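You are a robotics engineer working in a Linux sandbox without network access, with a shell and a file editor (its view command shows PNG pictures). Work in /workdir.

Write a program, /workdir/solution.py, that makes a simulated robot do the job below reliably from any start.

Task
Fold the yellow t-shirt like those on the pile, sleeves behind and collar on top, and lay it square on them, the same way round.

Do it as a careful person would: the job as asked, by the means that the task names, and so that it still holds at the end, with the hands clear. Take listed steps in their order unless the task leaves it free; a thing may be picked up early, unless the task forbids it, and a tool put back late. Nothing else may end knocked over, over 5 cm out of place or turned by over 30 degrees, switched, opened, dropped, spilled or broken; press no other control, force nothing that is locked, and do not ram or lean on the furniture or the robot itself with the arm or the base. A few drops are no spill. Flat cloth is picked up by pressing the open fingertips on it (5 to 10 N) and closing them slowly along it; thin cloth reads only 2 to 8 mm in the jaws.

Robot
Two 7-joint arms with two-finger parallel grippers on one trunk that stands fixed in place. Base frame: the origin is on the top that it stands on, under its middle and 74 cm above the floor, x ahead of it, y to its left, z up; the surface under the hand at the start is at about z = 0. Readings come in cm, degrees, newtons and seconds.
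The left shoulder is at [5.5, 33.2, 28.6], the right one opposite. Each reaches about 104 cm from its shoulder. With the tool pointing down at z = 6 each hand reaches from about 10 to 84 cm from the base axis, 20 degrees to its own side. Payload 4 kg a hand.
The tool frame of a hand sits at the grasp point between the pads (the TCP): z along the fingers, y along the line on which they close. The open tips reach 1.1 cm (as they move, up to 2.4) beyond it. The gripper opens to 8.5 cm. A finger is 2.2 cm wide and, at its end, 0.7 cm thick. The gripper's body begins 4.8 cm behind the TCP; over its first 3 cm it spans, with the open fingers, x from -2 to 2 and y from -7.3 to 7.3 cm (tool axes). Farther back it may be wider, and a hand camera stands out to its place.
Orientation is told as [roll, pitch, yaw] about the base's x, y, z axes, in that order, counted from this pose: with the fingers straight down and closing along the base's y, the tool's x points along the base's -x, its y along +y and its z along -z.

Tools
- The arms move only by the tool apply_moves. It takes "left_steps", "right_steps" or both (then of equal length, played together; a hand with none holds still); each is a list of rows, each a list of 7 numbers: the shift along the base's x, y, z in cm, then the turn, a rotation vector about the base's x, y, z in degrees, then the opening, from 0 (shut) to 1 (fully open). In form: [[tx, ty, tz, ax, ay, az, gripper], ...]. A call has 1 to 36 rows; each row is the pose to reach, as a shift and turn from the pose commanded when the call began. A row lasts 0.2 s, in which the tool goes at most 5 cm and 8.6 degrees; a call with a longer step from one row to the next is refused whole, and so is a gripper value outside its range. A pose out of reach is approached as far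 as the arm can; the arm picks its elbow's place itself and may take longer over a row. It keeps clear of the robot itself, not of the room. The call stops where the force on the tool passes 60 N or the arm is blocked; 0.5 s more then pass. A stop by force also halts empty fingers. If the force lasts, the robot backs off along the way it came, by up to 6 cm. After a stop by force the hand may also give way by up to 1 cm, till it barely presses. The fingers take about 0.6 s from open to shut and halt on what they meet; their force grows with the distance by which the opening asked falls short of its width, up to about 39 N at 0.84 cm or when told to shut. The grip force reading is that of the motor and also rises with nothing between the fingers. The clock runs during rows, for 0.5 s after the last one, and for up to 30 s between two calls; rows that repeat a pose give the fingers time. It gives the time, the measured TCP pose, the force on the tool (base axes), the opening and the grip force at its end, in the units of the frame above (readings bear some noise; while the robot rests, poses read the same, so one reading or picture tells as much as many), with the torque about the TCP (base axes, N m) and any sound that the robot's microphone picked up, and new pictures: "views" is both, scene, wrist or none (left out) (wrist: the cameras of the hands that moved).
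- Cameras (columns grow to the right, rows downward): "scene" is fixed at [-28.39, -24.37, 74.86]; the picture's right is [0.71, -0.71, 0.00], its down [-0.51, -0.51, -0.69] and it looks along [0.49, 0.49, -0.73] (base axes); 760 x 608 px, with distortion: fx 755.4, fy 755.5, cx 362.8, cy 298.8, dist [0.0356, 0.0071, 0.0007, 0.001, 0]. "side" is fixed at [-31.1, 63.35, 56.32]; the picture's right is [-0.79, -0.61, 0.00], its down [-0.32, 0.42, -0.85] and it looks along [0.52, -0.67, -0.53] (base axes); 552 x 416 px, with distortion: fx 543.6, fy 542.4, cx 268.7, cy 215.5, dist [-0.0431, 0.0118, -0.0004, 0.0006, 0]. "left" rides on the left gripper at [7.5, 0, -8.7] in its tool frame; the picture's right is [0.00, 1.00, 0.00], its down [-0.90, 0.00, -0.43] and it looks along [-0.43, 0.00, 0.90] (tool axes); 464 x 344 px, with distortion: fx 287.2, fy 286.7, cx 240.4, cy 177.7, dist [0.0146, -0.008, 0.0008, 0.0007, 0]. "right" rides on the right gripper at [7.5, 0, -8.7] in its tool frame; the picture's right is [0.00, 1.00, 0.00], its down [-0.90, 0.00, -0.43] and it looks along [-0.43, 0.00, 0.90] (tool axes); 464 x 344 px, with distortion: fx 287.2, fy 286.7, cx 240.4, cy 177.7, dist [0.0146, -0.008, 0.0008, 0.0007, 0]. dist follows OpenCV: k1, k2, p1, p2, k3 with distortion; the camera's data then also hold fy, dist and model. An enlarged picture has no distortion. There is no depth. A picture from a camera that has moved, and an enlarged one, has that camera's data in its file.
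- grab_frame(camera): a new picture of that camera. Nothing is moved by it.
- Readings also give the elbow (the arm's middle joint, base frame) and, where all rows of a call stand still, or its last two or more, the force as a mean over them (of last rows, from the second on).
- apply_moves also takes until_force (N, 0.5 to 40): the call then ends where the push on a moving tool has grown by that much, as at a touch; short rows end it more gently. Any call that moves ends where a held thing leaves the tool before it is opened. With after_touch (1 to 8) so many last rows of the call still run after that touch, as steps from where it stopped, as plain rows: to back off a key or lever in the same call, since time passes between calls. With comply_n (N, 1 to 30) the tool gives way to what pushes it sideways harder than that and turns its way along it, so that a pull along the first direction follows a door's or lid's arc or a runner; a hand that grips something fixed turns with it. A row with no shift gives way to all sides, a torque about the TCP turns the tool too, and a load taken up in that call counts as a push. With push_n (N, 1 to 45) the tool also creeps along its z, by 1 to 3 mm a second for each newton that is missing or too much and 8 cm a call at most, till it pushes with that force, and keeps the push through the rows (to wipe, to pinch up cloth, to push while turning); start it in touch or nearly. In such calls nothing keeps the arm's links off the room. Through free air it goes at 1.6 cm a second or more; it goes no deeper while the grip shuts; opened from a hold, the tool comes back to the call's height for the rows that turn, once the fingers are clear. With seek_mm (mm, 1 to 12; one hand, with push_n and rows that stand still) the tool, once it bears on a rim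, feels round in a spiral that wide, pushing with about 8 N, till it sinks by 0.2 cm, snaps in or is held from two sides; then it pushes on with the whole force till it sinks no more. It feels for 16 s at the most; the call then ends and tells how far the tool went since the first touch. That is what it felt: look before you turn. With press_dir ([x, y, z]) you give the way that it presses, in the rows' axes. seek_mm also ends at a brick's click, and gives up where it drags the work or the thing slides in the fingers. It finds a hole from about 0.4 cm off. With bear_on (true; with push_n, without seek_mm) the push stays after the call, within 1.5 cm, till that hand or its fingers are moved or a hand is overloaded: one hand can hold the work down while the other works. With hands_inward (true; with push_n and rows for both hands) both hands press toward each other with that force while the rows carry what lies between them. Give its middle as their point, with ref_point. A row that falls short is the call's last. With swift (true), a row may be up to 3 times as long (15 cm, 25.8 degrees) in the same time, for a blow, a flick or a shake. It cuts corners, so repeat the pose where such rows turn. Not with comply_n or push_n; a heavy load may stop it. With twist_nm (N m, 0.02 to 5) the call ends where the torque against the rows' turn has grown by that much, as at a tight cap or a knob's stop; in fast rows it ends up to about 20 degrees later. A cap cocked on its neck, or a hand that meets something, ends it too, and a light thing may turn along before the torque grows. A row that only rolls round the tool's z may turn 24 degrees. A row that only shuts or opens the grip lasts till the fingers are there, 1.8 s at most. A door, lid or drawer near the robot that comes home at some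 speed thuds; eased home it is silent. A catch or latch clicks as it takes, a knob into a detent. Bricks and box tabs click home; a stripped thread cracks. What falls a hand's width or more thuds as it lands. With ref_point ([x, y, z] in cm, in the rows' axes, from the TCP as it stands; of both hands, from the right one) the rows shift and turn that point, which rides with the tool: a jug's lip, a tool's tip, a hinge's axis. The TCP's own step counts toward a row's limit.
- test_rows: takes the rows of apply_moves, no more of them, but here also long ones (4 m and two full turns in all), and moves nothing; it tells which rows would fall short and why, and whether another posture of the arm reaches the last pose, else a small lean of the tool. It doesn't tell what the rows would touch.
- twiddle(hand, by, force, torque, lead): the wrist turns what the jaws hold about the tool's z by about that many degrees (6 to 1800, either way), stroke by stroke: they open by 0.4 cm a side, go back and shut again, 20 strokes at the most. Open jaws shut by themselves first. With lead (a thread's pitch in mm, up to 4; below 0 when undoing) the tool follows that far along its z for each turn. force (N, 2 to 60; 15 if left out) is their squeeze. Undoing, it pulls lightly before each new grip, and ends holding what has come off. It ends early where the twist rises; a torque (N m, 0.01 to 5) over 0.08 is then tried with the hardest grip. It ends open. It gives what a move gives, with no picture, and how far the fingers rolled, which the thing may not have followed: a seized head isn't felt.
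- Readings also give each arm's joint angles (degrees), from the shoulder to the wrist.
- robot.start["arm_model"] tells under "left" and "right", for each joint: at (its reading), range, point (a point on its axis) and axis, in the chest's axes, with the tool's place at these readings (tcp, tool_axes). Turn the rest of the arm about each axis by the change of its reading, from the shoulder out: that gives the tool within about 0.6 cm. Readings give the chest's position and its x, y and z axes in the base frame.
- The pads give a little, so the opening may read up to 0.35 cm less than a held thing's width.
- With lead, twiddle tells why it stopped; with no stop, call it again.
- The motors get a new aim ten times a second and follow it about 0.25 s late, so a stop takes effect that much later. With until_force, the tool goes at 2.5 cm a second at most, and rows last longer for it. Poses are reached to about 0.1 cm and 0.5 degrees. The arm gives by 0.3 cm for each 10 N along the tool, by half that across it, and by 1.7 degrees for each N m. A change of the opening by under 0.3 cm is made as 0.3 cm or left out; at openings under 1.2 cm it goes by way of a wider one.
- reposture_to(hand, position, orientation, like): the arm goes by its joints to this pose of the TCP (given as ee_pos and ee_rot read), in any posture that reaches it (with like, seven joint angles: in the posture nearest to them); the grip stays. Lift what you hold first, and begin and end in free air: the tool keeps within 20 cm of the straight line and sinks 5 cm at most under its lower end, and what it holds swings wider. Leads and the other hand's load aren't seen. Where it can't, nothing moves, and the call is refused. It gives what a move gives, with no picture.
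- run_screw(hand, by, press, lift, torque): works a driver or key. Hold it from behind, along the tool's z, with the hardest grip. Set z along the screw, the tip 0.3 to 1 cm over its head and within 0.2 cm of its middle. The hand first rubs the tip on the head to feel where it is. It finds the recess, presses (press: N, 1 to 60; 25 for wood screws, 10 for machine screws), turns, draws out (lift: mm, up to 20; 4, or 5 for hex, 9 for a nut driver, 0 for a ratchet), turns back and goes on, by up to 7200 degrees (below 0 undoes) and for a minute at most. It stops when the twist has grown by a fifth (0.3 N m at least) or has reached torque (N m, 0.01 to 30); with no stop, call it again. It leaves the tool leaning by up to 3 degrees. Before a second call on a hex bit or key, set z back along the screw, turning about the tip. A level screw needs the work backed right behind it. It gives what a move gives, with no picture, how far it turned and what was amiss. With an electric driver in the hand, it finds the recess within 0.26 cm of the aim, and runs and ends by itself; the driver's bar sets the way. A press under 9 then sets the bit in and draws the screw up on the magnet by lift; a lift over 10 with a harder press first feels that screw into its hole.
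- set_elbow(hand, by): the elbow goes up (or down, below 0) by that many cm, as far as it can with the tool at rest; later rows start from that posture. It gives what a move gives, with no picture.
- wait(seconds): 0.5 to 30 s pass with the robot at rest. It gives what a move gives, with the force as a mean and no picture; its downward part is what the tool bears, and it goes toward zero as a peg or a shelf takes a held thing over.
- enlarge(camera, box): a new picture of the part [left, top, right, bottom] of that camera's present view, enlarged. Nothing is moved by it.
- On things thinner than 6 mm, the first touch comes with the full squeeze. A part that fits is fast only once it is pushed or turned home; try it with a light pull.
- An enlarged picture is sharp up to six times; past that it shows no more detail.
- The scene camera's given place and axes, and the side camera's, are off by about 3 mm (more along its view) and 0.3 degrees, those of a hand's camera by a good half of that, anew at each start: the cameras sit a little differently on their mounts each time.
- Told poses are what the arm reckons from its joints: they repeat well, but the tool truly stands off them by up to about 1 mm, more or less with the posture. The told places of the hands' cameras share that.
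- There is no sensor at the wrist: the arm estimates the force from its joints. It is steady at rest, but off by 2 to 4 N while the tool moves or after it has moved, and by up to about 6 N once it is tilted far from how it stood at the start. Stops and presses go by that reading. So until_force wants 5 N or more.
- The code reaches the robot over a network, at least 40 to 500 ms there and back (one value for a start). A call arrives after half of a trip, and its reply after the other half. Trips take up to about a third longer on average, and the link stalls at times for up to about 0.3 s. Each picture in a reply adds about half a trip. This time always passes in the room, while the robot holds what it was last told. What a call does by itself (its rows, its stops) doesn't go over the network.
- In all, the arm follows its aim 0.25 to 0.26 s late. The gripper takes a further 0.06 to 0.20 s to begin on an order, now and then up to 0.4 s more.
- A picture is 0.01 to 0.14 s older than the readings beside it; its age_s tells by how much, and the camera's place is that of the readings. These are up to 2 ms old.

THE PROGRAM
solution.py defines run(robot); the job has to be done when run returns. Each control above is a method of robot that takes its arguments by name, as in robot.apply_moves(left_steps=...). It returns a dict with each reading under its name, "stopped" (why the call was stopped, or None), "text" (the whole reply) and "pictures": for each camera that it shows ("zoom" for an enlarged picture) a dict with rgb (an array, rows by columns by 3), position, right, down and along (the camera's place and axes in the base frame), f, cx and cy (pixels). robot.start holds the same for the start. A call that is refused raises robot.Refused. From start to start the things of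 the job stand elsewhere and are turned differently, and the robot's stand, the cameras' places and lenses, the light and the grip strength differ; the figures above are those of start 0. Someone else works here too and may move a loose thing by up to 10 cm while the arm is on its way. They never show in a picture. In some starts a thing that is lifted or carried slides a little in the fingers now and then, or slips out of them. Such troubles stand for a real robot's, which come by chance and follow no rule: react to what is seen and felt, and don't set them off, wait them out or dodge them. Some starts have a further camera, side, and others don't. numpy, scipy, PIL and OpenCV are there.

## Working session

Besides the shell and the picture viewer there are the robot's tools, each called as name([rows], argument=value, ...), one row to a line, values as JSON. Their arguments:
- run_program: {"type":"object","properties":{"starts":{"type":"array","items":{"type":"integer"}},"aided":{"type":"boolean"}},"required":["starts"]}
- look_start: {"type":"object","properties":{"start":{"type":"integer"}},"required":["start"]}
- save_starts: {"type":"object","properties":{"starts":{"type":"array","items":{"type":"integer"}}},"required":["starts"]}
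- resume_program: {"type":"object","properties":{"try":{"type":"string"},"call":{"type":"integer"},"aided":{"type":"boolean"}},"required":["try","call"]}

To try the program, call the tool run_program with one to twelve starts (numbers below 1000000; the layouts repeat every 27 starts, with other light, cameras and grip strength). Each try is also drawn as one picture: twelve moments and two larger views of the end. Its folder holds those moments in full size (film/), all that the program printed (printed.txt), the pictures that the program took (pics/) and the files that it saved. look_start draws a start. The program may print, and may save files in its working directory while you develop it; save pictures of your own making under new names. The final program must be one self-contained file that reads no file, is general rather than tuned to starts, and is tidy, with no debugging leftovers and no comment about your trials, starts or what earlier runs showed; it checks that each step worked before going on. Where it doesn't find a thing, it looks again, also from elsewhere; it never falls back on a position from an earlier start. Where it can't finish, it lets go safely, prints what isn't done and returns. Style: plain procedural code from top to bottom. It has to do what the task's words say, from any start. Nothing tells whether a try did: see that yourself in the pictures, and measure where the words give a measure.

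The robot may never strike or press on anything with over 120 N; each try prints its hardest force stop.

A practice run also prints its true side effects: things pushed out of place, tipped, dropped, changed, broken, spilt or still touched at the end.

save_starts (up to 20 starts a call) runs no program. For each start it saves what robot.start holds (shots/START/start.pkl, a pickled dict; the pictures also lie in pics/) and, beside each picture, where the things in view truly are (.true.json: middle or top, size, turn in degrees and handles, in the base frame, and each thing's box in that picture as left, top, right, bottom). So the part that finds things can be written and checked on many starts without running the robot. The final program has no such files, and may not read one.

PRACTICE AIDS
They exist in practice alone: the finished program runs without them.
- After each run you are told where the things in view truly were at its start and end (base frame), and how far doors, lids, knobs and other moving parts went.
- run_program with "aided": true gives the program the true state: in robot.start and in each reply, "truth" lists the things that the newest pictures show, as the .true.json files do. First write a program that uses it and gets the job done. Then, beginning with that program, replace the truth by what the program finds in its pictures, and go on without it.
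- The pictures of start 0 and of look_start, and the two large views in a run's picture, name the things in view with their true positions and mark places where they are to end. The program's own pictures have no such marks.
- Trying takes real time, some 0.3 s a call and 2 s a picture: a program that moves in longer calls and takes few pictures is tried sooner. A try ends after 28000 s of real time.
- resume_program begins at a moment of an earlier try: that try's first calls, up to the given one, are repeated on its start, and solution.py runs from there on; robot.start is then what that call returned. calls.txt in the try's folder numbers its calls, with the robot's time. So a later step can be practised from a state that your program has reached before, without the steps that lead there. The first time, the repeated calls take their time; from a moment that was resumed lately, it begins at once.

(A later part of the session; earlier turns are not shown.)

```bash
cd /workdir; wc -l dev/*.py; cat dev/arm.py
```

```text
   135 dev/acts.py
   555 dev/arm.py
    35 dev/base0.py
   124 dev/base1.py
     8 dev/brief.py
    11 dev/build.py
    27 dev/common.py
    24 dev/fake.py
   391 dev/job.py
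    35 dev/kin.py
    18 dev/looks.py
    20 dev/mont.py
    24 dev/note.py
   244 dev/plans.py
   262 dev/see.py
    21 dev/states.py
    21 dev/story.py
    11 dev/t1.py
    19 dev/t2.py
    43 dev/t3.py
    15 dev/t4.py
    19 dev/t5.py
    38 dev/t6.py
    16 dev/t7.py
    36 dev/t8.py
     2 dev/walls.py
  2154 total
import numpy as np
import cv2
from scipy import ndimage, sparse
from scipy.spatial import cKDTree
from scipy.spatial.transform import Rotation

HANDS = ("left", "right")
OTHER = {"left": "right", "right": "left"}
DOWN = np.diag([-1.0, 1.0, -1.0])      # tool axes at roll = pitch = yaw = 0
UP = np.array([0.0, 0.0, 1.0])
CROSS = np.cross(np.eye(3), np.eye(3)[:, None]).reshape(3, 9)        # makes a vector into its cross-product matrix
AJAR = 0.37                            # opening of empty hands, and before a pinch
HOVER = 9.0                            # fingertip height for moves with empty hands
CEILING = 92.0                         # the arms stay about as low as the robot's head
NEVER = 1e3                            # cost of what cannot be done
SWEEP = np.array([1, 1, 0.7, 0.8, 0.4, 0.5, 0.25])        # how much of the arm each joint swings

# Balls that cover an arm: (share of the link, radius) and (place in the tool frame, radius).
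UPPER_ARM = np.array([(0.0, 7.0), (0.25, 5.5), (0.5, 5.0), (0.75, 5.5), (1.0, 7.0)])
FOREARM = np.array([(0.28, 5.0), (0.52, 4.2), (0.76, 4.5), (1.0, 5.8)])
GRIPPER = np.array([(0, 0, -23, 4.5), (3.5, 2, -16, 4.2), (3.5, -2, -16, 4.2), (0, 0, -12, 4.3), (7.5, 0, -9, 3.2),
                    (0, 3, -6, 3.2), (0, -3, -6, 3.2), (0, 0, -1, 2.5)])
RADII = np.r_[UPPER_ARM[:, 1], FOREARM[:, 1], GRIPPER[:, 3]]
# Balls that cover the trunk: foot, plate, mast and head.
TRUNK = np.array([(0, 0, 3, 6.0)] + [(x, 0, 10, 3.8) for x in (-10, -5, 0, 4)]
                 + [(-16 * k / 18, 0, 10 + 60 * k / 18, 2.0) for k in range(19)] + [(-14, 0, 80, 8.0)])

now = {"missed": []}                   # the robot, its last reply, what it was last told and postures that it didn't get to
room = {}                              # the robot's posts, the wall, the table top and the pile


class Trouble(Exception):
    """A step that could not be done."""


# ---------------------------------------------------------------- geometry

def unit(v):
    return v / np.maximum(np.linalg.norm(v, axis=-1, keepdims=True), 1e-9)


def heading(v):
    return np.degrees(np.arctan2(v[..., 1], v[..., 0]))


def toward(angle):
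    return np.stack([np.cos(np.radians(angle)), np.sin(np.radians(angle))], -1)


def across(way):
    """The direction to the left of a level one."""
    return np.stack([-way[..., 1], way[..., 0]], -1)


def wrapped(angle):
    return (angle + 180) % 360 - 180


def at_height(xy, z):
    xy = np.asarray(xy, float)
    return np.concatenate([xy, np.broadcast_to(z, xy.shape[:-1])[..., None]], -1)


def turn(axis, degrees):
    """Rotation matrices about unit axes; both may be arrays."""
    k = (axis @ CROSS).reshape(axis.shape + (3,))
    a = np.radians(degrees)[..., None, None]
    return np.eye(3) + np.sin(a) * k + (1 - np.cos(a)) * (k @ k)


def finer(path, parts):
    """A path, along the first axis, with each step cut into parts."""
    shares = (np.arange(parts) / parts).reshape((1, -1) + (1,) * (path.ndim - 1))
    return np.concatenate([(path[:-1, None] + shares * np.diff(path, axis=0)[:, None]).reshape((-1,) + path.shape[1:]), path[-1:]])


def off_pile(points):
    """How far places lie from the pile's edge; below 0 on it."""
    pile = room["pile"]
    beyond = np.abs((np.asarray(points) - pile["middle"]) @ np.stack([pile["way"], across(pile["way"])], 1)) - pile["size"] / 2 - 0.5
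    return np.linalg.norm(np.maximum(beyond, 0), axis=-1) + np.minimum(beyond.max(-1), 0)


def tip_length(opening):
    """How far the fingertips reach beyond the TCP."""
    return np.interp(opening, [0, 0.4, 0.5, 0.6, 0.8, 1], [2.35, 2.27, 2.2, 2.08, 1.7, 1.1])


# ---------------------------------------------------------------- arm model

def read_arms(start):
    chest = np.array(start["chest position"])
    for hand in HANDS:
        model = {key: np.array(value, float) for key, value in start["arm_model"][hand].items()}
        model["point"] += chest
        model["tcp"] += chest
        model["axis"] = unit(model["axis"])
        model["tool_axes"] = Rotation.from_matrix(model["tool_axes"].T).as_matrix()
        now[hand] = {"model": model, "opening": 1.0, "aim": None}
        points, axes, _, _ = forward(hand, np.zeros(7))
        model["sign"] = np.sign(axes.sum(1))
        model["shoulder"] = np.r_[points[0, :2], points[1, 2]]
        model["column"] = np.array([(*points[0, :2], z, 5.3) for z in (3, 9, 15, 21)])
        model["plain"] = plain_postures(hand)
    room["posts"] = np.r_[TRUNK, now["left"]["model"]["column"], now["right"]["model"]["column"]]


def forward(hand, joints):
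    """Joint places, joint axes, TCP and tool axes for an array of postures."""
    model = now[hand]["model"]
    frame = np.broadcast_to(np.eye(3), joints.shape[:-1] + (3, 3))
    shift, points, axes = 0, [], []
    for i in range(7):
        points.append(frame @ model["point"][i] + shift)
        axes.append(frame @ model["axis"][i])
        frame = frame @ turn(model["axis"][i], joints[..., i] - model["at"][i])
        shift = points[-1] - frame @ model["point"][i]
    return np.stack(points, -2), np.stack(axes, -2), frame @ model["tcp"] + shift, frame @ model["tool_axes"]


def inverse(hand, joints, tcp, tool, rounds):
    """Move postures to TCP poses with the least joint motion, as the arm does; also gives what is left."""
    low, high = now[hand]["model"]["range"].T
    for k in range(rounds + 1):
        points, axes, here, frame = forward(hand, joints)
        twist = np.cross(frame, tool, axis=-2).sum(-1) / 2
        miss = np.concatenate([tcp - here, 30 * twist], -1)
        if k == rounds:
            return joints, np.linalg.norm(tcp - here, axis=-1) + 10 * np.linalg.norm(tool - frame, axis=(-1, -2))
        rates = np.concatenate([np.cross(axes, here[..., None, :] - points), 30 * axes], -1)
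        step = np.degrees(rates @ np.linalg.solve(np.swapaxes(rates, -1, -2) @ rates + 4 * np.eye(6), miss[..., None]))[..., 0]
        joints = np.clip(joints + step / np.maximum(1, np.abs(step).max(-1, keepdims=True) / 25), low, high)


def postures_for(hand, tcp, tool, swing):
    """Elbow-up postures for TCP poses, with the elbow swung sideways by about `swing`; the arm never turns through its outer side."""
    model = now[hand]["model"]
    inward = heading(-model["shoulder"])
    way = inward + wrapped(heading(tcp - 31 * tool[..., 2] - model["shoulder"]) - inward)
    first, roll = np.clip(way + swing / 2, -155, 155), wrapped(way - heading(tool[..., 1]) - 90)
    seed = np.stack(np.broadcast_arrays(first, 30, way - first - 0.2 * swing, 95, 0.3 * swing, 55, roll), -1)
    return inverse(hand, seed * model["sign"], tcp, tool, 12)


def plain_postures(hand):
    """A net of postures round the shoulder, with the elbow up and the fingers down."""
    shoulder = now[hand]["model"]["shoulder"]
    way, out, z, roll = (a.ravel() for a in np.meshgrid(heading(-shoulder) + np.arange(-175, 176, 14), [22, 31, 43, 57], [15, 28, 42], [-90, 90]))
    joints, miss = postures_for(hand, at_height(shoulder[:2] + out[:, None] * toward(way), z), turn(UP, way + roll) @ DOWN, 0 * way)
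    return joints[strain(hand, joints, miss) < 3]


def balls(hand, joints):
    points, _, tcp, tool = forward(hand, joints)
    shoulder, elbow, wrist = (points[..., i, None, :] for i in (1, 3, 5))
    return np.concatenate([shoulder + (elbow - shoulder) * UPPER_ARM[:, :1], elbow + (wrist - elbow) * FOREARM[:, :1],
                           tcp[..., None, :] + GRIPPER[:, :3] @ np.swapaxes(tool, -1, -2)], -2)


def gap(centres, radii, others, other_radii):
    """Least distance between two sets of balls."""
    centres, others = centres.astype(np.float32), others.astype(np.float32)
    apart = -2 * centres @ np.swapaxes(others, -1, -2).copy()
    apart += (centres ** 2).sum(-1)[..., :, None] + 0.01
    apart += (others ** 2).sum(-1)[..., None, :]
    np.sqrt(apart, out=apart)
    apart -= (radii[:, None] + other_radii).astype(np.float32)
    return apart.reshape(apart.shape[:-2] + (-1,)).min(-1).astype(float)


def clearance(hand, body):
    """Distance of an arm's balls from the walls, the table, the ceiling, the trunk and both arms' columns."""
    fixed = np.r_[TRUNK, now[OTHER[hand]]["model"]["column"]]
    own = np.r_[now[hand]["model"]["column"], [(*now[hand]["model"]["shoulder"], 6.5)]]
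    least = np.minimum(gap(body, RADII, fixed[:, :3], fixed[:, 3]), gap(body[..., 8:, :], RADII[8:], own[:, :3], own[:, 3]) - 2)
    least = np.minimum(least, gap(body[..., 10:, :], RADII[10:], body[..., 1:3, :], RADII[1:3]) - 1)
    least = np.minimum(least, np.minimum((body[..., :-1, 2] - RADII[:-1]).min(-1) + 1, CEILING - (body[..., 2] + RADII).max(-1)))
    normals, distances = room["walls"]
    return np.minimum(least, (distances - 2 - body[..., :2] @ normals.T - RADII[:, None]).min((-1, -2)))


def crowding(distance):
    return np.where(distance < 0, NEVER - distance, np.maximum(4 - distance, 0) ** 2 / 4 + 4 * np.maximum(2 - distance, 0))


def strain(hand, joints, miss):
    """The cost of postures that miss their pose, are near a joint's end or are twisted."""
    low, high = now[hand]["model"]["range"].T
    margin = np.minimum(joints - low, high - joints).min(-1)
    twist = (np.maximum(np.abs(joints[..., [2, 4]]) - 60, 0) ** 2).sum(-1) / 1000
    return np.where((miss > 1) | (margin < 3), NEVER + miss, np.maximum(20 - margin, 0) ** 2 / 100 + twist)


def posture_cost(hand, joints, miss, body):
    return strain(hand, joints, miss) + crowding(clearance(hand, body))


def joints_now(hand):
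    return np.array(now["reply"][hand + "_joint angles"], float)


# ---------------------------------------------------------------- planning of grips

def leaning(lean, yaw):
    """Tool axes with the fingers slanted toward the vector `lean`, by its length in degrees."""
    return turn(unit(np.cross(at_height(lean, 0), UP)), np.linalg.norm(lean, axis=-1)) @ turn(UP, yaw) @ DOWN


def grip_ways(hand, grip, partner, limit):
    """Ways for one hand to carry out a grip, leaning as it needs to: costs, first postures, tool axes and balls along its path."""
    if limit < 0:
        return None
    spin = np.broadcast_to(grip.get("spin", 0), len(grip["path"]))
    skew, swing = (a.reshape(-1, 1) for a in np.meshgrid(np.arange(0.0, 360, 30), [0, -50, 50]))
    yaw = grip["closing"] - 90 + skew
    cost = grip.get("fussy", 24) * np.sin(np.radians(skew)) ** 2 + (swing / 80) ** 2
    changes = np.r_[[(0, 0)], 12 * toward(np.arange(0, 360, 60)), 24 * toward(np.arange(30, 360, 60))]
    trail = []
    for k, tip in enumerate(grip["path"]):
        if k == 0 or grip.get("press"):        # both fingertips stay at one height
            lean = toward(yaw + spin[k]) * np.array([0, -10, 10, -20, 20, -30, 30])[:, None]
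        else:
            lean = lean + changes
            cost = cost + (changes ** 2).sum(1) / 2000
        tool = leaning(lean, yaw + spin[k])
        tcp = tip - tip_length(0) * tool[..., 2]
        joints, miss = postures_for(hand, tcp, tool, swing) if k == 0 else inverse(hand, joints, tcp, tool, 3)
        body = balls(hand, joints)
        cost = cost + posture_cost(hand, joints, miss, body) / 2 + (lean ** 2).sum(-1) / (2500 if k else 300)
        guess = 0
        if partner is not None:
            beside = partner["path"][k] + np.array([8, 16, 24, 32])[:, None] * UP
            guess = np.maximum(6 - gap(body, RADII, beside, 4.5), 0) ** 2 / 12
        alive = np.flatnonzero(cost.min(1) < cost.min() + 15)
        pick = alive[:, None], (cost + guess)[alive].argmin(1)[:, None]
        cost, lean, joints, yaw = cost[pick], lean[pick], joints[pick], yaw[alive]
        trail = [[part[alive] for part in step] for step in trail] + [[joints, tool[pick]]]
        if cost.min() > limit:
            return None
    joints, tools = (np.concatenate(part, 1) for part in zip(*trail))
    tip = at_height(grip["path"][0][:2], HOVER + 0.7 * grip["path"][0][2])
    above, miss = inverse(hand, joints[:, 0], tip - tip_length(0) * tools[:, 0, :, 2], tools[:, 0], 4)
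    bodies = balls(hand, np.concatenate([above[None], finer(joints.swapaxes(0, 1), 3)]).swapaxes(0, 1))
    cost = cost[:, 0] + strain(hand, above, miss) + crowding(clearance(hand, bodies).min(1)) + np.abs(above - joints_now(hand)).max(1) / 300
    for missed in now["missed"]:
        cost += 15 * (np.abs(above - missed).max(1) < 20)
    return cost, above, tools, bodies


def path_cost(paths):
    """The cost of fingers that pass close by the pile, and of cloth between two hands that brushes a post."""
    tips = finer(paths.swapaxes(0, 1), 3)
    low = tips[tips[..., 2] < room["pile"]["top"] - 0.8]
    cost = crowding(off_pile(low[:, :2]).min(initial=99) - 2) + crowding(off_pile(tips[0, tips[0, :, 2] < 2, :2]).min(initial=99) - 3.2)
    if len(paths) == 2:
        cloth = np.linspace(tips[:, 0], tips[:, 1], 9)
        cloth = np.r_[cloth.reshape(-1, 3), at_height(cloth[2:-2, tips[..., 2].min(1) > 12, :2], 9).reshape(-1, 3)]
        cost += crowding(gap(cloth, np.zeros(len(cloth)), room["posts"][:, :3], room["posts"][:, 3]) + 0.5)
    return cost


def paths_of(grips):
    return np.array([grip["path"] for grip in grips])


def plan_grips(grips, limit=NEVER / 2):
    """Share one or two grips out among the hands; gives the cost and each hand's grip, first posture and tool axes."""
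    best, toll = (limit, None), path_cost(paths_of(grips))
    for order in (HANDS, HANDS[::-1]):
        ways = []
        for hand, grip, partner in zip(order, grips, grips[::-1] if len(grips) == 2 else [None]):
            ways.append(grip_ways(hand, grip, partner, best[0] - toll - sum(way[0].min() for way in ways)))
            if ways[-1] is None:
                break
        else:
            cost = ways[0][0] + toll
            if len(grips) == 2:
                apart = gap(ways[0][3][:, None], RADII, ways[1][3][None], RADII).min(-1)
                cost = cost[:, None] + ways[1][0] + crowding(apart - 0.5) + np.maximum(9 - apart, 0) / 3
            pick = np.unravel_index(cost.argmin(), cost.shape)
            if cost[pick] < best[0]:
                best = (cost[pick], {hand: dict(grip, joints=way[1][i], tools=way[2][i], bodies=way[3][i])
                                     for hand, grip, way, i in zip(order, grips, ways, pick)})
    return best if best[1] else (NEVER, None)


# ---------------------------------------------------------------- moving

def find_route(hand, start, goal, other_joints, margin):
    """Postures that lead one empty hand to the goal posture past the room and the other arm, or None."""
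    other = balls(OTHER[hand], other_joints)

    def spare(joints):
        body = balls(hand, joints)
        return np.minimum(np.minimum(clearance(hand, body), gap(body, RADII, other, RADII) - margin), 3 * (body[..., -1, 2] - HOVER - 1))

    def spare_between(firsts, seconds):
        counts = (np.abs((seconds - firsts) * SWEEP).max(1) / 5).astype(int) + 3
        starts, link = np.cumsum(counts) - counts, np.repeat(np.arange(len(counts)), counts)
        shares = (np.arange(len(link)) - starts[link]) / (counts[link] - 1)
        return np.minimum.reduceat(spare(firsts[link] + shares[:, None] * (seconds - firsts)[link]), starts)

    ends = np.stack([start, goal])
    least = spare(ends)
    if np.abs(goal - start).max() < 3:
        return []
    if least[1] < -1:
        return None
    if spare_between(ends[:1], ends[1:])[0] > min(least.min(), 4) - 0.5:
        return [goal]
    _, _, tcp, tool = forward(hand, ends)
    shifts = np.array([at_height(far * toward(way), rise) for way in range(0, 360, 45) for far, rise in ((8, 0), (10, 10), (22, 6))])
    aside, miss = inverse(hand, np.repeat(ends[:, None], len(shifts), 1), tcp[:, None] + shifts, tool[:, None], 6)
    plain = now[hand]["model"]["plain"]
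    nodes = np.r_[aside[strain(hand, aside, miss) < 4], plain[np.abs(plain[:, 0] - ends[:, 0].mean()) < np.ptp(ends[:, 0]) / 2 + 70]]
    nodes = np.r_[ends, nodes[spare(nodes) > min(least.min(), 1.5)]]
    lengths = np.linalg.norm((nodes[:, None] - nodes) * SWEEP, axis=-1)
    is_plain = np.isin(nodes[:, 0], plain[:, 0])
    linked = lengths.argsort(1).argsort(1) < 7
    linked |= (lengths + NEVER * ~is_plain).argsort(1).argsort(1) < np.where(np.arange(len(nodes)) < 2, 40, 5)[:, None]
    linked[0, 1] = True
    firsts, seconds = np.nonzero(np.triu(linked | linked.T, 1))
    spares = np.full(lengths.shape, -NEVER)
    spares[firsts, seconds] = spares[seconds, firsts] = spare_between(nodes[firsts], nodes[seconds])
    tolls = np.where(spares > min(least.min() - 0.5, 1), (lengths + 3) * (1 + np.maximum(5 - spares, 0) ** 2 / 4), 0)
    effort, before = sparse.csgraph.dijkstra(tolls, False, 1, return_predecessors=True)
    if np.isinf(effort[0]):
        return None
    route = [0]
    while route[-1] != 1:
        route.append(before[route[-1]])
    stops = []
    while len(route) > 1:              # cut the corners where that brings the arm no nearer to anything
        enough = np.minimum(np.minimum.accumulate(spares[route[:-1], route[1:]]), 4.5) - 0.3
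        route = route[np.flatnonzero(spare_between(nodes[[route[0]] * len(enough)], nodes[route[1:]]) > enough)[-1] + 1:]
        stops.append(nodes[route[0]])
    return stops


def hop_to(hand, goal, retries=1):
    """Go straight to a posture by the joints, in hops that keep the tool near a straight line; tells whether the arm got there."""
    path = np.linspace(joints_now(hand), goal, 9)
    _, _, tcp, tool = forward(hand, path)
    bow = np.linalg.norm(tcp - np.linspace(tcp[0], tcp[-1], 9), axis=1).max()
    if bow > 13 or tcp[:, 2].min() < tcp[[0, -1], 2].min() - 3 or np.abs((goal - path[0]) * SWEEP).max() > 80:
        return hop_to(hand, path[4]) and hop_to(hand, goal)
    angles = Rotation.from_matrix(tool[-1] @ DOWN).as_euler("xyz", degrees=True)
    try:
        now["reply"] = now["robot"].reposture_to(hand=hand, position=tcp[-1].tolist(), orientation=angles.tolist(), like=goal.tolist())
    except now["robot"].Refused:
        note('REFUSED', [], hand, path[0].round(), goal.round(), joints_now(OTHER[hand]).round(), traceback.format_exc()[-260:].split(chr(10))[-2])
        return retries > 0 and hop_to(hand, path[4], 0) and hop_to(hand, goal, 0)
    now[hand]["aim"] = None
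    astray = np.linalg.norm(balls(hand, joints_now(hand)) - balls(hand, goal), axis=1).max()
    note('hop', [hand], hand, goal.round().astype(int).tolist(), *(['ASTRAY', round(astray), joints_now(hand).round()] if astray > 3 else []))
    if now["reply"]["stopped"]:
        raise Trouble("the arm was stopped on its way")
    return astray < 6


def rest_postures(hand):
    """The present posture and plain ones with room round them, the nearest first."""
    joints = now[hand]["model"]["plain"]
    joints = joints[clearance(hand, balls(hand, joints)) > 3]
    return np.r_[[joints_now(hand)], joints[np.argsort(np.abs(joints - joints_now(hand)) @ SWEEP)]]


def out_of_the_way(hand, bodies, spare=6.0):
    """The nearest rest posture that keeps the spare distance, or most of it, from the other arm's balls."""
    rests = rest_postures(hand)
    return rests[np.minimum(gap(balls(hand, rests)[:, None], RADII, bodies, RADII).min(1), spare).argmax()]


def take_postures(goals):
    """Bring the empty hands to the given postures, one after the other; an arm in the way draws back first. Tells whether it could."""
    tries = 0
    for margin, drawn_back in ((2, 0), (2, 1), (2, 2), (0, 0), (0, 1), (0, 2)):
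        for first, second in (HANDS, HANDS[::-1]) * (tries < 2):
            legs = [(hand, goals.get(hand, joints_now(hand))) for hand in (first, second)]
            for hand in (second, first)[:drawn_back]:
                sweep = balls(OTHER[hand], np.linspace(joints_now(OTHER[hand]), dict(legs)[OTHER[hand]], 6))
                legs.insert(0, (hand, out_of_the_way(hand, sweep, 10)))
            joints, stops = {hand: joints_now(hand) for hand in HANDS}, []
            for hand, goal in legs:
                route = find_route(hand, joints[hand], goal, joints[OTHER[hand]], margin)
                if route is None:
                    break
                joints[hand] = goal
                stops += [(hand, stop) for stop in route]
            else:
                if all(hop_to(hand, stop) for hand, stop in stops):
                    return True
                tries += 1
    now["missed"] += goals.values()
    note('NO WAY', [], {h: (joints_now(h).round().tolist(), g.round().tolist()) for h, g in goals.items()})
    return False


def aim_now(hand):
    """The pose that the hand was last told, or where it stands if it did not get there."""
    reply = now["reply"]
    return now[hand]["aim"] or (np.array(reply[hand + "_ee_pos"]),
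                                Rotation.from_euler("xyz", reply[hand + "_ee_rot"], degrees=True).as_matrix() @ DOWN)


def rows_for(hand, goals):
    """Goals (TCP, tool axes, opening) as rows of a call."""
    origin, frame = aim_now(hand)
    return [np.r_[tcp - origin, Rotation.from_matrix(tool @ frame.T).as_rotvec(degrees=True), opening].tolist() for tcp, tool, opening in goals]


def would_arrive(legs):
    """Whether the robot says that the hands get through their goals."""
    text = now["robot"].test_rows(**{hand + "_steps": rows_for(hand, leg) for hand, leg in legs.items()})["text"]
    note('test', [], text[:200])
    return "short" not in text


def move(legs, speed=4.0, **options):
    """Move hands through lists of goals, in step with each other; tells whether they arrived."""
    last = {hand: (*aim_now(hand), now[hand]["opening"]) for hand in legs}
    steps = {hand: [] for hand in legs}
    for goals in zip(*legs.values()):
        goals = dict(zip(legs, goals))
        turns = {hand: Rotation.from_matrix(goals[hand][1] @ last[hand][1].T).as_rotvec() for hand in legs}
        count = max(max(np.linalg.norm(goals[hand][0] - last[hand][0]) / speed, np.linalg.norm(turns[hand]) / 0.14) for hand in legs)
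        for hand, (tcp, tool, opening) in last.items():
            steps[hand] += [(tcp + (goals[hand][0] - tcp) * share, Rotation.from_rotvec(turns[hand] * share).as_matrix() @ tool,
                             opening + (goals[hand][2] - opening) * share) for share in np.linspace(0, 1, int(count) + 2)[1:]]
        last = goals
    if len(steps[hand]) > 36:
        half = len(legs[hand]) // 2
        return all(move({hand: leg[part] for hand, leg in legs.items()}, speed, **options) for part in (np.s_[:half], np.s_[half:]))
    reply = now["reply"] = now["robot"].apply_moves(**{hand + "_steps": rows_for(hand, steps[hand]) for hand in legs}, **options)
    arrived = not reply["stopped"] and all(np.linalg.norm(last[hand][0] - reply[hand + "_ee_pos"]) < 1.2 for hand in legs)
    for hand in legs:
        now[hand].update(opening=last[hand][2], aim=last[hand][:2] if arrived else None)
    note('move', list(legs), arrived)
    return arrived


def set_fingers(hands, opening):
    move({hand: [(*aim_now(hand), opening)] for hand in hands})


def fingertips_at(tip, tool, opening):
    """The goal of a move that puts the lowest edge of the fingertips at the height of `tip`."""
    low_edge = 0.9 * abs(tool[2, 0]) + (0.7 + 4.25 * opening) * abs(tool[2, 1])
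    return np.asarray(tip) - tip_length(opening) * tool[:, 2] + low_edge * UP, tool, opening


# ---------------------------------------------------------------- cameras

def project(picture, points):
    """Pixels and depths of points in the base frame."""
    offset = np.asarray(points, float) - picture["position"]
    depth = offset @ picture["along"]
    x, y = (offset @ picture[axis] / np.maximum(depth, 1e-6) for axis in ("right", "down"))
    square = x * x + y * y
    k1, k2, p1, p2, k3 = picture.get("dist", np.zeros(5))
    scale = 1 + square * (k1 + square * (k2 + square * k3))
    x, y = x * scale + 2 * p1 * x * y + p2 * (square + 2 * x * x), y * scale + p1 * (square + 2 * y * y) + 2 * p2 * x * y
    pixels = np.stack([picture["f"] * x + picture["cx"], picture.get("fy", picture["f"]) * y + picture["cy"]], -1)
    return np.where(((square < 2) & (depth > 0))[..., None], pixels, -10), depth


def sight_gap(eye, targets, centres, radii):
    """How far the lines from an eye to the targets pass from some balls."""
    rays = targets - eye[..., None, :]
    lengths = np.linalg.norm(rays, axis=-1)[..., None]
    offsets = centres - eye[..., None, :]
    along = unit(rays) @ np.swapaxes(offsets, -1, -2)
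    nearest = np.clip(along, 0, lengths)
    return (np.sqrt(np.maximum((offsets ** 2).sum(-1)[..., None, :] - 2 * nearest * along + nearest ** 2, 0)) - radii).min(-1)


def camera_mount(hand):
    """Place and axes (right, down, along) of a hand's camera in its tool frame."""
    start = now["robot"].start
    picture = start["pictures"][hand]
    tool = Rotation.from_euler("xyz", start[hand + "_ee_rot"], degrees=True).as_matrix() @ DOWN
    axes = np.array([picture[name] for name in ("right", "down", "along")]).T
    return tool.T @ (np.array(picture["position"]) - start[hand + "_ee_pos"]), tool.T @ axes


def in_frame(picture, pixels, opening):
    """Which pixels lie inside a picture and, for a hand's camera, clear of the fingers with their opening."""
    height, width = picture["rgb"].shape[:2]
    column, row = pixels[..., 0], pixels[..., 1]
    lowest = 0.99 if opening is None else np.where(np.abs(column - picture["cx"]) < 70 * (opening > 0.9), 0.85, 0.6)
    return (column > 4) & (column < width - 4) & (row > 4) & (row < lowest * height)


def plan_look(hand, targets, distance, upright, used):
    """A few unlike ways for a hand's camera to see the targets well, each with its cost, hand, posture and eye point."""
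    place, axes = camera_mount(hand)
    picture = now["robot"].start["pictures"][hand]
    slants = [(0, 0)] + [(tilt, way) for tilt in (12, 24, 36, 48) for way in range(0, 360, 45)]
    tilt, way, roll, far = np.array([(*slant, roll, far) for slant in slants for roll in range(0, 360, 30) for far in (1, 1.15, 1.3)], float).T
    camera = turn(at_height(toward(way), 0), tilt) @ turn(UP, roll) @ DOWN
    eye = targets.mean(0) - (distance * far)[:, None] * unit(camera @ [0, -0.2, 1])
    tool = camera @ axes.T
    joints, miss = postures_for(hand, eye - tool @ place, tool, 0 * tilt)
    body = balls(hand, joints)
    local = (targets - eye[:, None]) @ camera
    seen = in_frame(picture, picture["f"] * local[..., :2] / np.maximum(local[..., 2:], 1) + (picture["cx"], picture["cy"]), 1)
    seen &= (sight_gap(eye, targets, room["posts"][:, :3], room["posts"][:, 3]) > 0) & (sight_gap(eye, targets, body[:, :9], RADII[:9]) > 0)
    cost = (posture_cost(hand, joints, miss, body) + 80 * (1 - seen.mean(1)) + upright * (tilt / 18) ** 2 + 3 * (far - 1)
            + np.abs(joints - joints_now(hand)).max(1) / 150)
    for missed in now["missed"]:
        cost += 15 * (np.abs(joints - missed).max(1) < 20)
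    for earlier in used:
        cost += np.maximum(18 - np.linalg.norm((eye - earlier["position"])[:, :2], axis=1), 0)
    picks = []
    for i in np.argsort(cost)[:200]:
        if cost[i] < NEVER and len(picks) < 5 and all(np.abs(joints[i] - joints[k])[:6].max() > 25 for k in picks):
            picks.append(i)
    return [(cost[i], hand, joints[i], eye[i]) for i in picks]


def look_at(targets, distance, upright=1.0, used=()):
    """A list with a hand camera's picture of the targets, taken away from the used pictures; empty if no hand gets there."""
    plans = [plan for hand in HANDS for plan in plan_look(hand, targets, distance, upright, used)]
    for cost, hand, joints, eye in sorted(plans, key=lambda plan: plan[0]):
        other = OTHER[hand]
        rests = rest_postures(other)
        bodies = balls(other, rests)
        spare = np.minimum(sight_gap(eye, targets, bodies, RADII).min(1), gap(bodies, RADII, balls(hand, joints), RADII) - 3)
        pick = np.minimum(spare, 3).argmax()
        if take_postures({hand: joints, other: rests[pick]} if pick else {hand: joints}):
            note('look', [], hand, round(cost, 1))
            set_fingers([hand], 1)
            picture = seen_by(hand, now["robot"].grab_frame(camera=hand))
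            set_fingers([hand], AJAR)
            return [picture]
        note('no way to look', [], hand, round(cost, 1))
    return []


def seen_by(camera, reply):
    """A camera's picture, with a mask of the pixels that the robot itself doesn't cover."""
    picture = dict(reply["pictures"][camera])
    rows, columns = np.indices(picture["rgb"].shape[:2])
    clear = in_frame(picture, np.stack([columns, rows], -1), now[camera]["opening"] if camera in HANDS else None).astype(np.uint8)
    parts = [room["posts"]]
    for hand in HANDS:
        body = np.c_[balls(hand, joints_now(hand)), RADII][:9 if hand == camera else None]
        parts += [body, (body[1:] + body[:-1]) / 2]
    parts = np.concatenate(parts)
    for pixel, depth, radius in zip(*project(picture, parts[:, :3]), parts[:, 3]):
        if depth > radius + 3 and tuple(pixel) != (-10, -10):
            cv2.circle(clear, tuple(pixel.astype(int).tolist()), int(picture["f"] * (radius + 0.5) / (depth - radius / 2)), 0, -1)
    picture["clear"] = clear
    return picture
exec(open('/workdir/dev/note.py').read())  # DEBUG
```

```bash
cd /workdir; cat dev/see.py
```

```text
from arm import *

# ---------------------------------------------------------------- finding the room and the pile

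MAP = 90                               # half the side of the room's map, which has cells of 1 cm
CELL = 0.2                             # side of a cell in close views


def top_view(picture, centre, half, cell, height=0.0):
    """A picture as if seen from straight above: the cells' places, their colours and which of them it shows."""
    steps = np.arange(-half, half, cell)
    places = np.stack(np.meshgrid(steps, steps, indexing="ij"), -1) + centre
    pixels = project(picture, at_height(places, height(places) if callable(height) else height))[0].astype(np.float32)
    smooth = cv2.GaussianBlur(picture["rgb"].astype(np.float32), (0, 0), max(0.7, 1.6 * cell))
    return places, cv2.remap(smooth, pixels, None, cv2.INTER_LINEAR) + 2, cv2.remap(picture["clear"], pixels, None, cv2.INTER_NEAREST) > 0


def blueness(colours):
    """About 0.5 for grey, less for warm colours and least for yellow."""
    return colours[..., 2] / (colours[..., 0] + colours[..., 1])


def disc(radius):
    return np.hypot(*np.ogrid[-int(radius):int(radius) + 1, -int(radius):int(radius) + 1]) <= radius


def largest_blob(mask):
    labels, count = ndimage.label(mask)
    return ndimage.binary_fill_holes(labels == np.bincount(labels.ravel())[1:].argmax() + 1) if count else mask


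def grey_cells(places, colours, shown):
    """The cells that have the colour of the table round the robot's foot."""
    near = shown & (np.linalg.norm(places, axis=-1) < 35)
    if near.sum() < 100:
        return np.zeros_like(shown)
    light, blue = colours.sum(-1), blueness(colours)
    return shown & (blue > 0.82 * np.percentile(blue[near], 85)) & (light > 0.35 * np.percentile(light[near], 70))


def find_wall(pictures, lead):
    """Normal and distance of the wall, from the dark line where the table meets it; None if no line leads the others enough."""
    normals = toward(np.arange(0, 360, 1.5))
    votes = np.zeros((len(normals), 2 * MAP))
    for picture in pictures:
        places, colours, shown = top_view(picture, (0, 0), MAP, 0.5)
        dip = cv2.morphologyEx(np.log(colours.sum(-1)), cv2.MORPH_BLACKHAT, disc(7).astype(np.uint8))
        line = ndimage.binary_erosion(grey_cells(places, colours, shown), disc(5)) & (dip > 0.05)
        for row, distances in zip(votes, normals @ places[line].T):
            row += np.histogram(distances, 2 * MAP, (0, MAP), weights=np.minimum(dip[line], 0.25))[0]
    votes = ndimage.uniform_filter1d(votes, 3)
    votes[:, :50] = 0
    way, distance = np.unravel_index(votes.argmax(), votes.shape)
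    now['dbg'] = (votes.max(), votes[normals @ normals[way] < 0.98].max())  # DEBUG
    return (normals[way], distance / 2) if votes.max() > lead * votes[normals @ normals[way] < 0.98].max() else None


def map_table(pictures):
    """Note how far each cell lies inside the free table top; gives maps of how yellow and how light things on it are."""
    table, yellow, light, views = np.zeros((4, 2 * MAP, 2 * MAP))
    for picture in pictures:
        places, colours, shown = top_view(picture, (0, 0), MAP, 1.0)
        normals, distances = room["walls"]
        before = (places @ normals.T < distances).all(-1)
        grey, cloth = grey_cells(places, colours, shown) & before, shown & (blueness(colours) < 0.27)
        level = np.log(colours.sum(-1))
        floor = ndimage.minimum_filter(np.where(ndimage.binary_erosion(grey, disc(2)), ndimage.median_filter(level, 7), 99), 27)
        light += np.where(grey, np.clip(level - ndimage.maximum_filter(np.where(grey, floor, 0), 27), 0, 0.35), 0)
        table += grey
        yellow += cloth * (0.35 - blueness(colours))
        views += shown
    views_or_one = np.maximum(views, 1)
    yellow, light = ndimage.gaussian_filter(yellow / views_or_one, 4), ndimage.gaussian_filter(light / views_or_one, 5)
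    apart, nearest = ndimage.distance_transform_edt(views == 0, return_indices=True)
    top = (table > 0.7 * views)[tuple(nearest)] & (apart < 12) & before
    top = largest_blob(ndimage.binary_opening(top, disc(2)))
    top = largest_blob(ndimage.binary_closing(top | (yellow > 0.4 * yellow.max()), disc(5))) & before
    free = ndimage.distance_transform_edt(top) - ndimage.distance_transform_edt(~top)
    for *middle, _, radius in room["posts"][room["posts"][:, 2] < 5]:
        free = np.minimum(free, np.linalg.norm(places - middle, axis=-1) - radius + 0.5)
    room["free"] = free
    return yellow * (free > 0), light * (free > 4)


def free_around(points):
    """How far points of the table lie from its edges and from the robot's feet."""
    return ndimage.map_coordinates(room["free"], np.moveaxis(np.asarray(points) + MAP, -1, 0), order=1, cval=-MAP)


def peak_of(chart):
    return np.array(np.unravel_index(chart.argmax(), chart.shape)) - float(MAP)


def pile_outline(picture, centre, height):
    """Middle, collar direction and size of the light top of the pile, or None if it doesn't show whole."""
    places, colours, shown = top_view(picture, centre, 26, CELL, height)
    shown &= blueness(colours) > 0.36
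    level = np.log(colours.sum(-1)).astype(np.float32)
    seamless = cv2.morphologyEx(level, cv2.MORPH_CLOSE, disc(4).astype(np.uint8))
    near = shown & (np.linalg.norm(places - centre, axis=-1) < 13)
    if near.sum() * CELL ** 2 < 300:
        return None
    core = largest_blob(ndimage.binary_opening(shown & (seamless > np.percentile(seamless[near], 80) - 0.12), disc(8)))
    if not 150 < core.sum() * CELL ** 2 < 600:
        return None
    hull = cv2.fillConvexPoly(np.zeros(core.shape, np.uint8), cv2.convexHull(np.argwhere(core)[:, ::-1]), 1) > 0
    rays = places[hull].mean(0) + np.arange(0, 20, 0.1)[:, None, None] * toward(np.arange(0, 360, 1.5))
    cells = np.moveaxis(rays - places[0, 0], -1, 0) / CELL
    beyond, fall, seen = (ndimage.map_coordinates(chart.astype(float), cells, order=1) for chart in
                          (ndimage.distance_transform_edt(~hull) - ndimage.distance_transform_edt(hull), np.exp(seamless), shown))
    fall = -ndimage.gaussian_filter(fall, (1.5, 1), order=(1, 0), mode=("nearest", "wrap")) * (beyond > -4) * (beyond < 12)
    edge = ndimage.median_filter(fall.argmax(0), 5, mode="wrap"), np.arange(fall.shape[1])
    if (np.roll(seen, -3, 0)[edge] < 0.5).sum() > 12:
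        return None
    blob = cv2.fillPoly(np.zeros(core.shape, np.uint8), [cells[(slice(None), *edge)][::-1].T.round().astype(np.int32)], 1) > 0
    points, inside = places[blob], ndimage.binary_erosion(blob, disc(4))
    seams = inside & (seamless - level > np.percentile((seamless - level)[inside], 97))
    collar = np.median(places[seams], axis=0) - points.mean(0)
    ways = toward(heading(collar) + np.arange(-35, 35, 0.5))
    way = ways[np.ptp(np.percentile(points[::2] @ across(ways).T, (1, 99), axis=0), axis=0).argmin()]
    axes = np.stack([way, across(way)])
    low, high = np.percentile(rays[edge] @ axes.T, (2, 98), axis=0)
    now['dbg'] = (blob, seams, colours, np.linalg.norm(collar))  # DEBUG
    if np.linalg.norm(collar) < 3:
        return None
    return {"middle": (low + high) / 2 @ axes, "way": way, "size": high - low, "height": height}


# ---------------------------------------------------------------- finding the shirt

def bare_around(points):
    """How far the bare table reaches round these places."""
    return np.minimum(free_around(points), off_pile(points))


def ground(points, margin=0.0):
    """Height of what cloth at these places lies on."""
    return (off_pile(points) < margin) * room["pile"]["top"]


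def yellow_cells(pictures, centre, half, height):
    """Places, which of them show the shirt's colour, and which show at all; the first picture of a place counts."""
    blue, margin = np.nan, 12 * (off_pile(centre) < -3)
    for picture in pictures:
        places, colours, shown = top_view(picture, centre, half, CELL, lambda places: ground(places, margin) + height)
        blue = np.where(shown & np.isnan(blue), blueness(colours), blue)
    sure = (blue < 0.22) & (free_around(places) > -6)
    return places, (blue < 0.31) & ndimage.binary_dilation(sure, disc(3)), ~np.isnan(blue)


def shirt_in(pictures, centre, height):
    """The shirt's area, outline and print as points, and the parts of its outline that may be hidden; None if it doesn't show."""
    places, cloth, shown = yellow_cells(pictures, centre, 44, height)
    blob = largest_blob(ndimage.binary_opening(ndimage.binary_closing(cloth, disc(2)), disc(2)))
    if blob.sum() * CELL ** 2 < 60:
        return None
    contour = max(cv2.findContours(blob.astype(np.uint8), cv2.RETR_EXTERNAL, cv2.CHAIN_APPROX_NONE)[0], key=len)[:, 0]
    return {"area": places[blob], "outline": evenly(places[contour[:, 1], contour[:, 0]]), "height": height,
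            "print": places[blob & ~cloth & shown],
            "hidden": places[ndimage.binary_dilation(blob, disc(1)) & ~blob & ~shown & (free_around(places) > 1.5)]}


def evenly(outline):
    """A closed outline, smoothed, anticlockwise and with four points to the cm."""
    outline = ndimage.gaussian_filter1d(outline, 1.5, axis=0, mode="wrap")
    if (across(outline) * np.roll(outline, -1, 0)).sum() < 0:
        outline = outline[::-1]
    closed = np.r_[outline, outline[:1]]
    along = np.r_[0, np.linalg.norm(np.diff(closed, axis=0), axis=1).cumsum()]
    return np.stack([np.interp(np.arange(0, along[-1], 0.25), along, closed[:, i]) for i in (0, 1)], 1)


def has_moved(shirt, picture, centre):
    """Whether a close picture shows the shirt elsewhere than it was."""
    places, cloth, shown = yellow_cells([picture], centre, 9, shirt["height"])
    light = top_view(picture, centre, 9, CELL, lambda places: ground(places) + shirt["height"])[1].sum(-1)
    inside = np.zeros(cloth.shape, np.uint8)
    cv2.fillPoly(inside, [((shirt["outline"] - places[0, 0]) / CELL)[:, ::-1].round().astype(np.int32)], 1)
    gained = cloth & ~ndimage.binary_dilation(inside, disc(12))
    lost = shown & ~cloth & ndimage.binary_erosion(inside, disc(9), border_value=1) & (light > 0.7 * np.median(light))
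    note('moved?', [], gained.sum() * CELL ** 2, lost.sum() * CELL ** 2, shown.sum() * CELL ** 2)
    return (gained.sum() + lost.sum()) * CELL ** 2 > 12 + len(shirt["print"]) * CELL ** 2


def farthest(points, origin):
    return points[np.linalg.norm(points - origin, axis=1).argmax()]


def sleeves_in_heap(shirt):
    """Pinches and closing directions for the sleeves of a crumpled shirt, the one that goes left first; None if no cuff shows."""
    outline, area = shirt["outline"], shirt["area"]
    best = (-NEVER, None)
    for count in range(24, 44):        # a cuff shows as a straight edge between two square corners
        ends = np.roll(outline, -count, 0)
        inward = across(unit(ends - outline))
        bulge = np.ptp([((np.roll(outline, -k, 0) - outline) * inward).sum(1) for k in range(2, count - 1)], axis=0)
        squareness = np.minimum((unit(np.roll(outline, 5, 0) - outline) * inward).sum(1), (unit(np.roll(ends, -5, 0) - ends) * inward).sum(1))
        score = squareness - 1.5 * bulge
        i = score.argmax()
        best = max(best, (score[i], np.array([outline[i], ends[i]]), inward[i]), key=lambda found: found[0])
    score, cuff, inward = best
    note('cuff score', [], round(score, 2))
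    if score < 0.35:
        return None
    middle = cuff.mean(0)
    core = area[cKDTree(outline).query(area)[0] > 2.0]        # leaves out narrow tips, such as the collar's
    lobe = farthest(core, middle)
    collar = farthest(outline[np.linalg.norm(outline - lobe, axis=1) > 5], middle)
    leftward = across(unit(lobe - middle))
    collar_side = np.sign((collar - lobe) @ leftward)
    corner = cuff[(collar_side * cuff @ leftward).argmax()]
    pinches = [lobe + 1.4 * unit(lobe - middle), corner + 0.5 * unit(middle - corner)]
    closings = [heading(leftward), heading(inward)]
    return np.array(pinches)[::int(collar_side)], np.array(closings)[::int(collar_side)]


def spot(frame, along, aside):
    """A place on the table, from a frame: the middle of the hem and the way to the collar."""
    origin, way = frame
    return origin + np.asarray(along, float)[..., None] * way + np.asarray(aside, float)[..., None] * across(way)


def within(frame, points):
    """Places as their distances along and aside in a frame."""
    origin, way = frame
    return (points - origin) @ way, (points - origin) @ across(way)


def extents(values, keys, rows):
    """The highest and the lowest of the values whose keys lie near each of the rows."""
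    near = [values[np.abs(keys - row) < max(0.6, np.abs(keys - row).min() + 0.3)] for row in np.atleast_1d(rows)]
    return np.array([(part.max(), part.min()) for part in near])


def ends_at(shirt, frame, asides):
    """Where the shirt ends toward the collar and toward the hem, at these distances aside."""
    return extents(*within(frame, shirt["area"]), asides)


def edges_at(shirt, frame, alongs):
    """Where the shirt ends to the left and to the right, at these distances along."""
    return extents(*within(frame, shirt["area"])[::-1], alongs)


def frame_of(shirt):
    """The frame that the shirt's straight edges give, with about the expected way."""
    chords, angle = np.roll(shirt["outline"], -20, 0) - shirt["outline"], heading(shirt["way"])
    for width in (25, 15, 10, 10):
        off = (heading(chords) - angle + 45) % 90 - 45
        angle += np.average(off, weights=np.exp(-(off / width) ** 2))
    frame = (shirt["area"].mean(0), toward(angle))
    foot = np.median(ends_at(shirt, frame, np.arange(-5, 6))[:, 1])
    return spot(frame, foot, np.median(edges_at(shirt, frame, foot + np.arange(3, 14)), axis=0).mean()), frame[1]


def neck_of(shirt, frame):
    """The middle between the two tips of the collar, or None if they don't show."""
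    hull = shirt["outline"][np.sort(cv2.convexHull(shirt["outline"].astype(np.float32), returnPoints=False)[:, 0])]
    middles, widths = (hull + np.roll(hull, 1, 0)) / 2, np.linalg.norm(hull - np.roll(hull, 1, 0), axis=1)
    along, aside = within(frame, middles)
    fits = (along > 28) & (np.abs(aside) < 4.5) & (widths > 6.5) & (widths < 13)
    return middles[fits][along[fits].argmax()] if fits.any() else None
```

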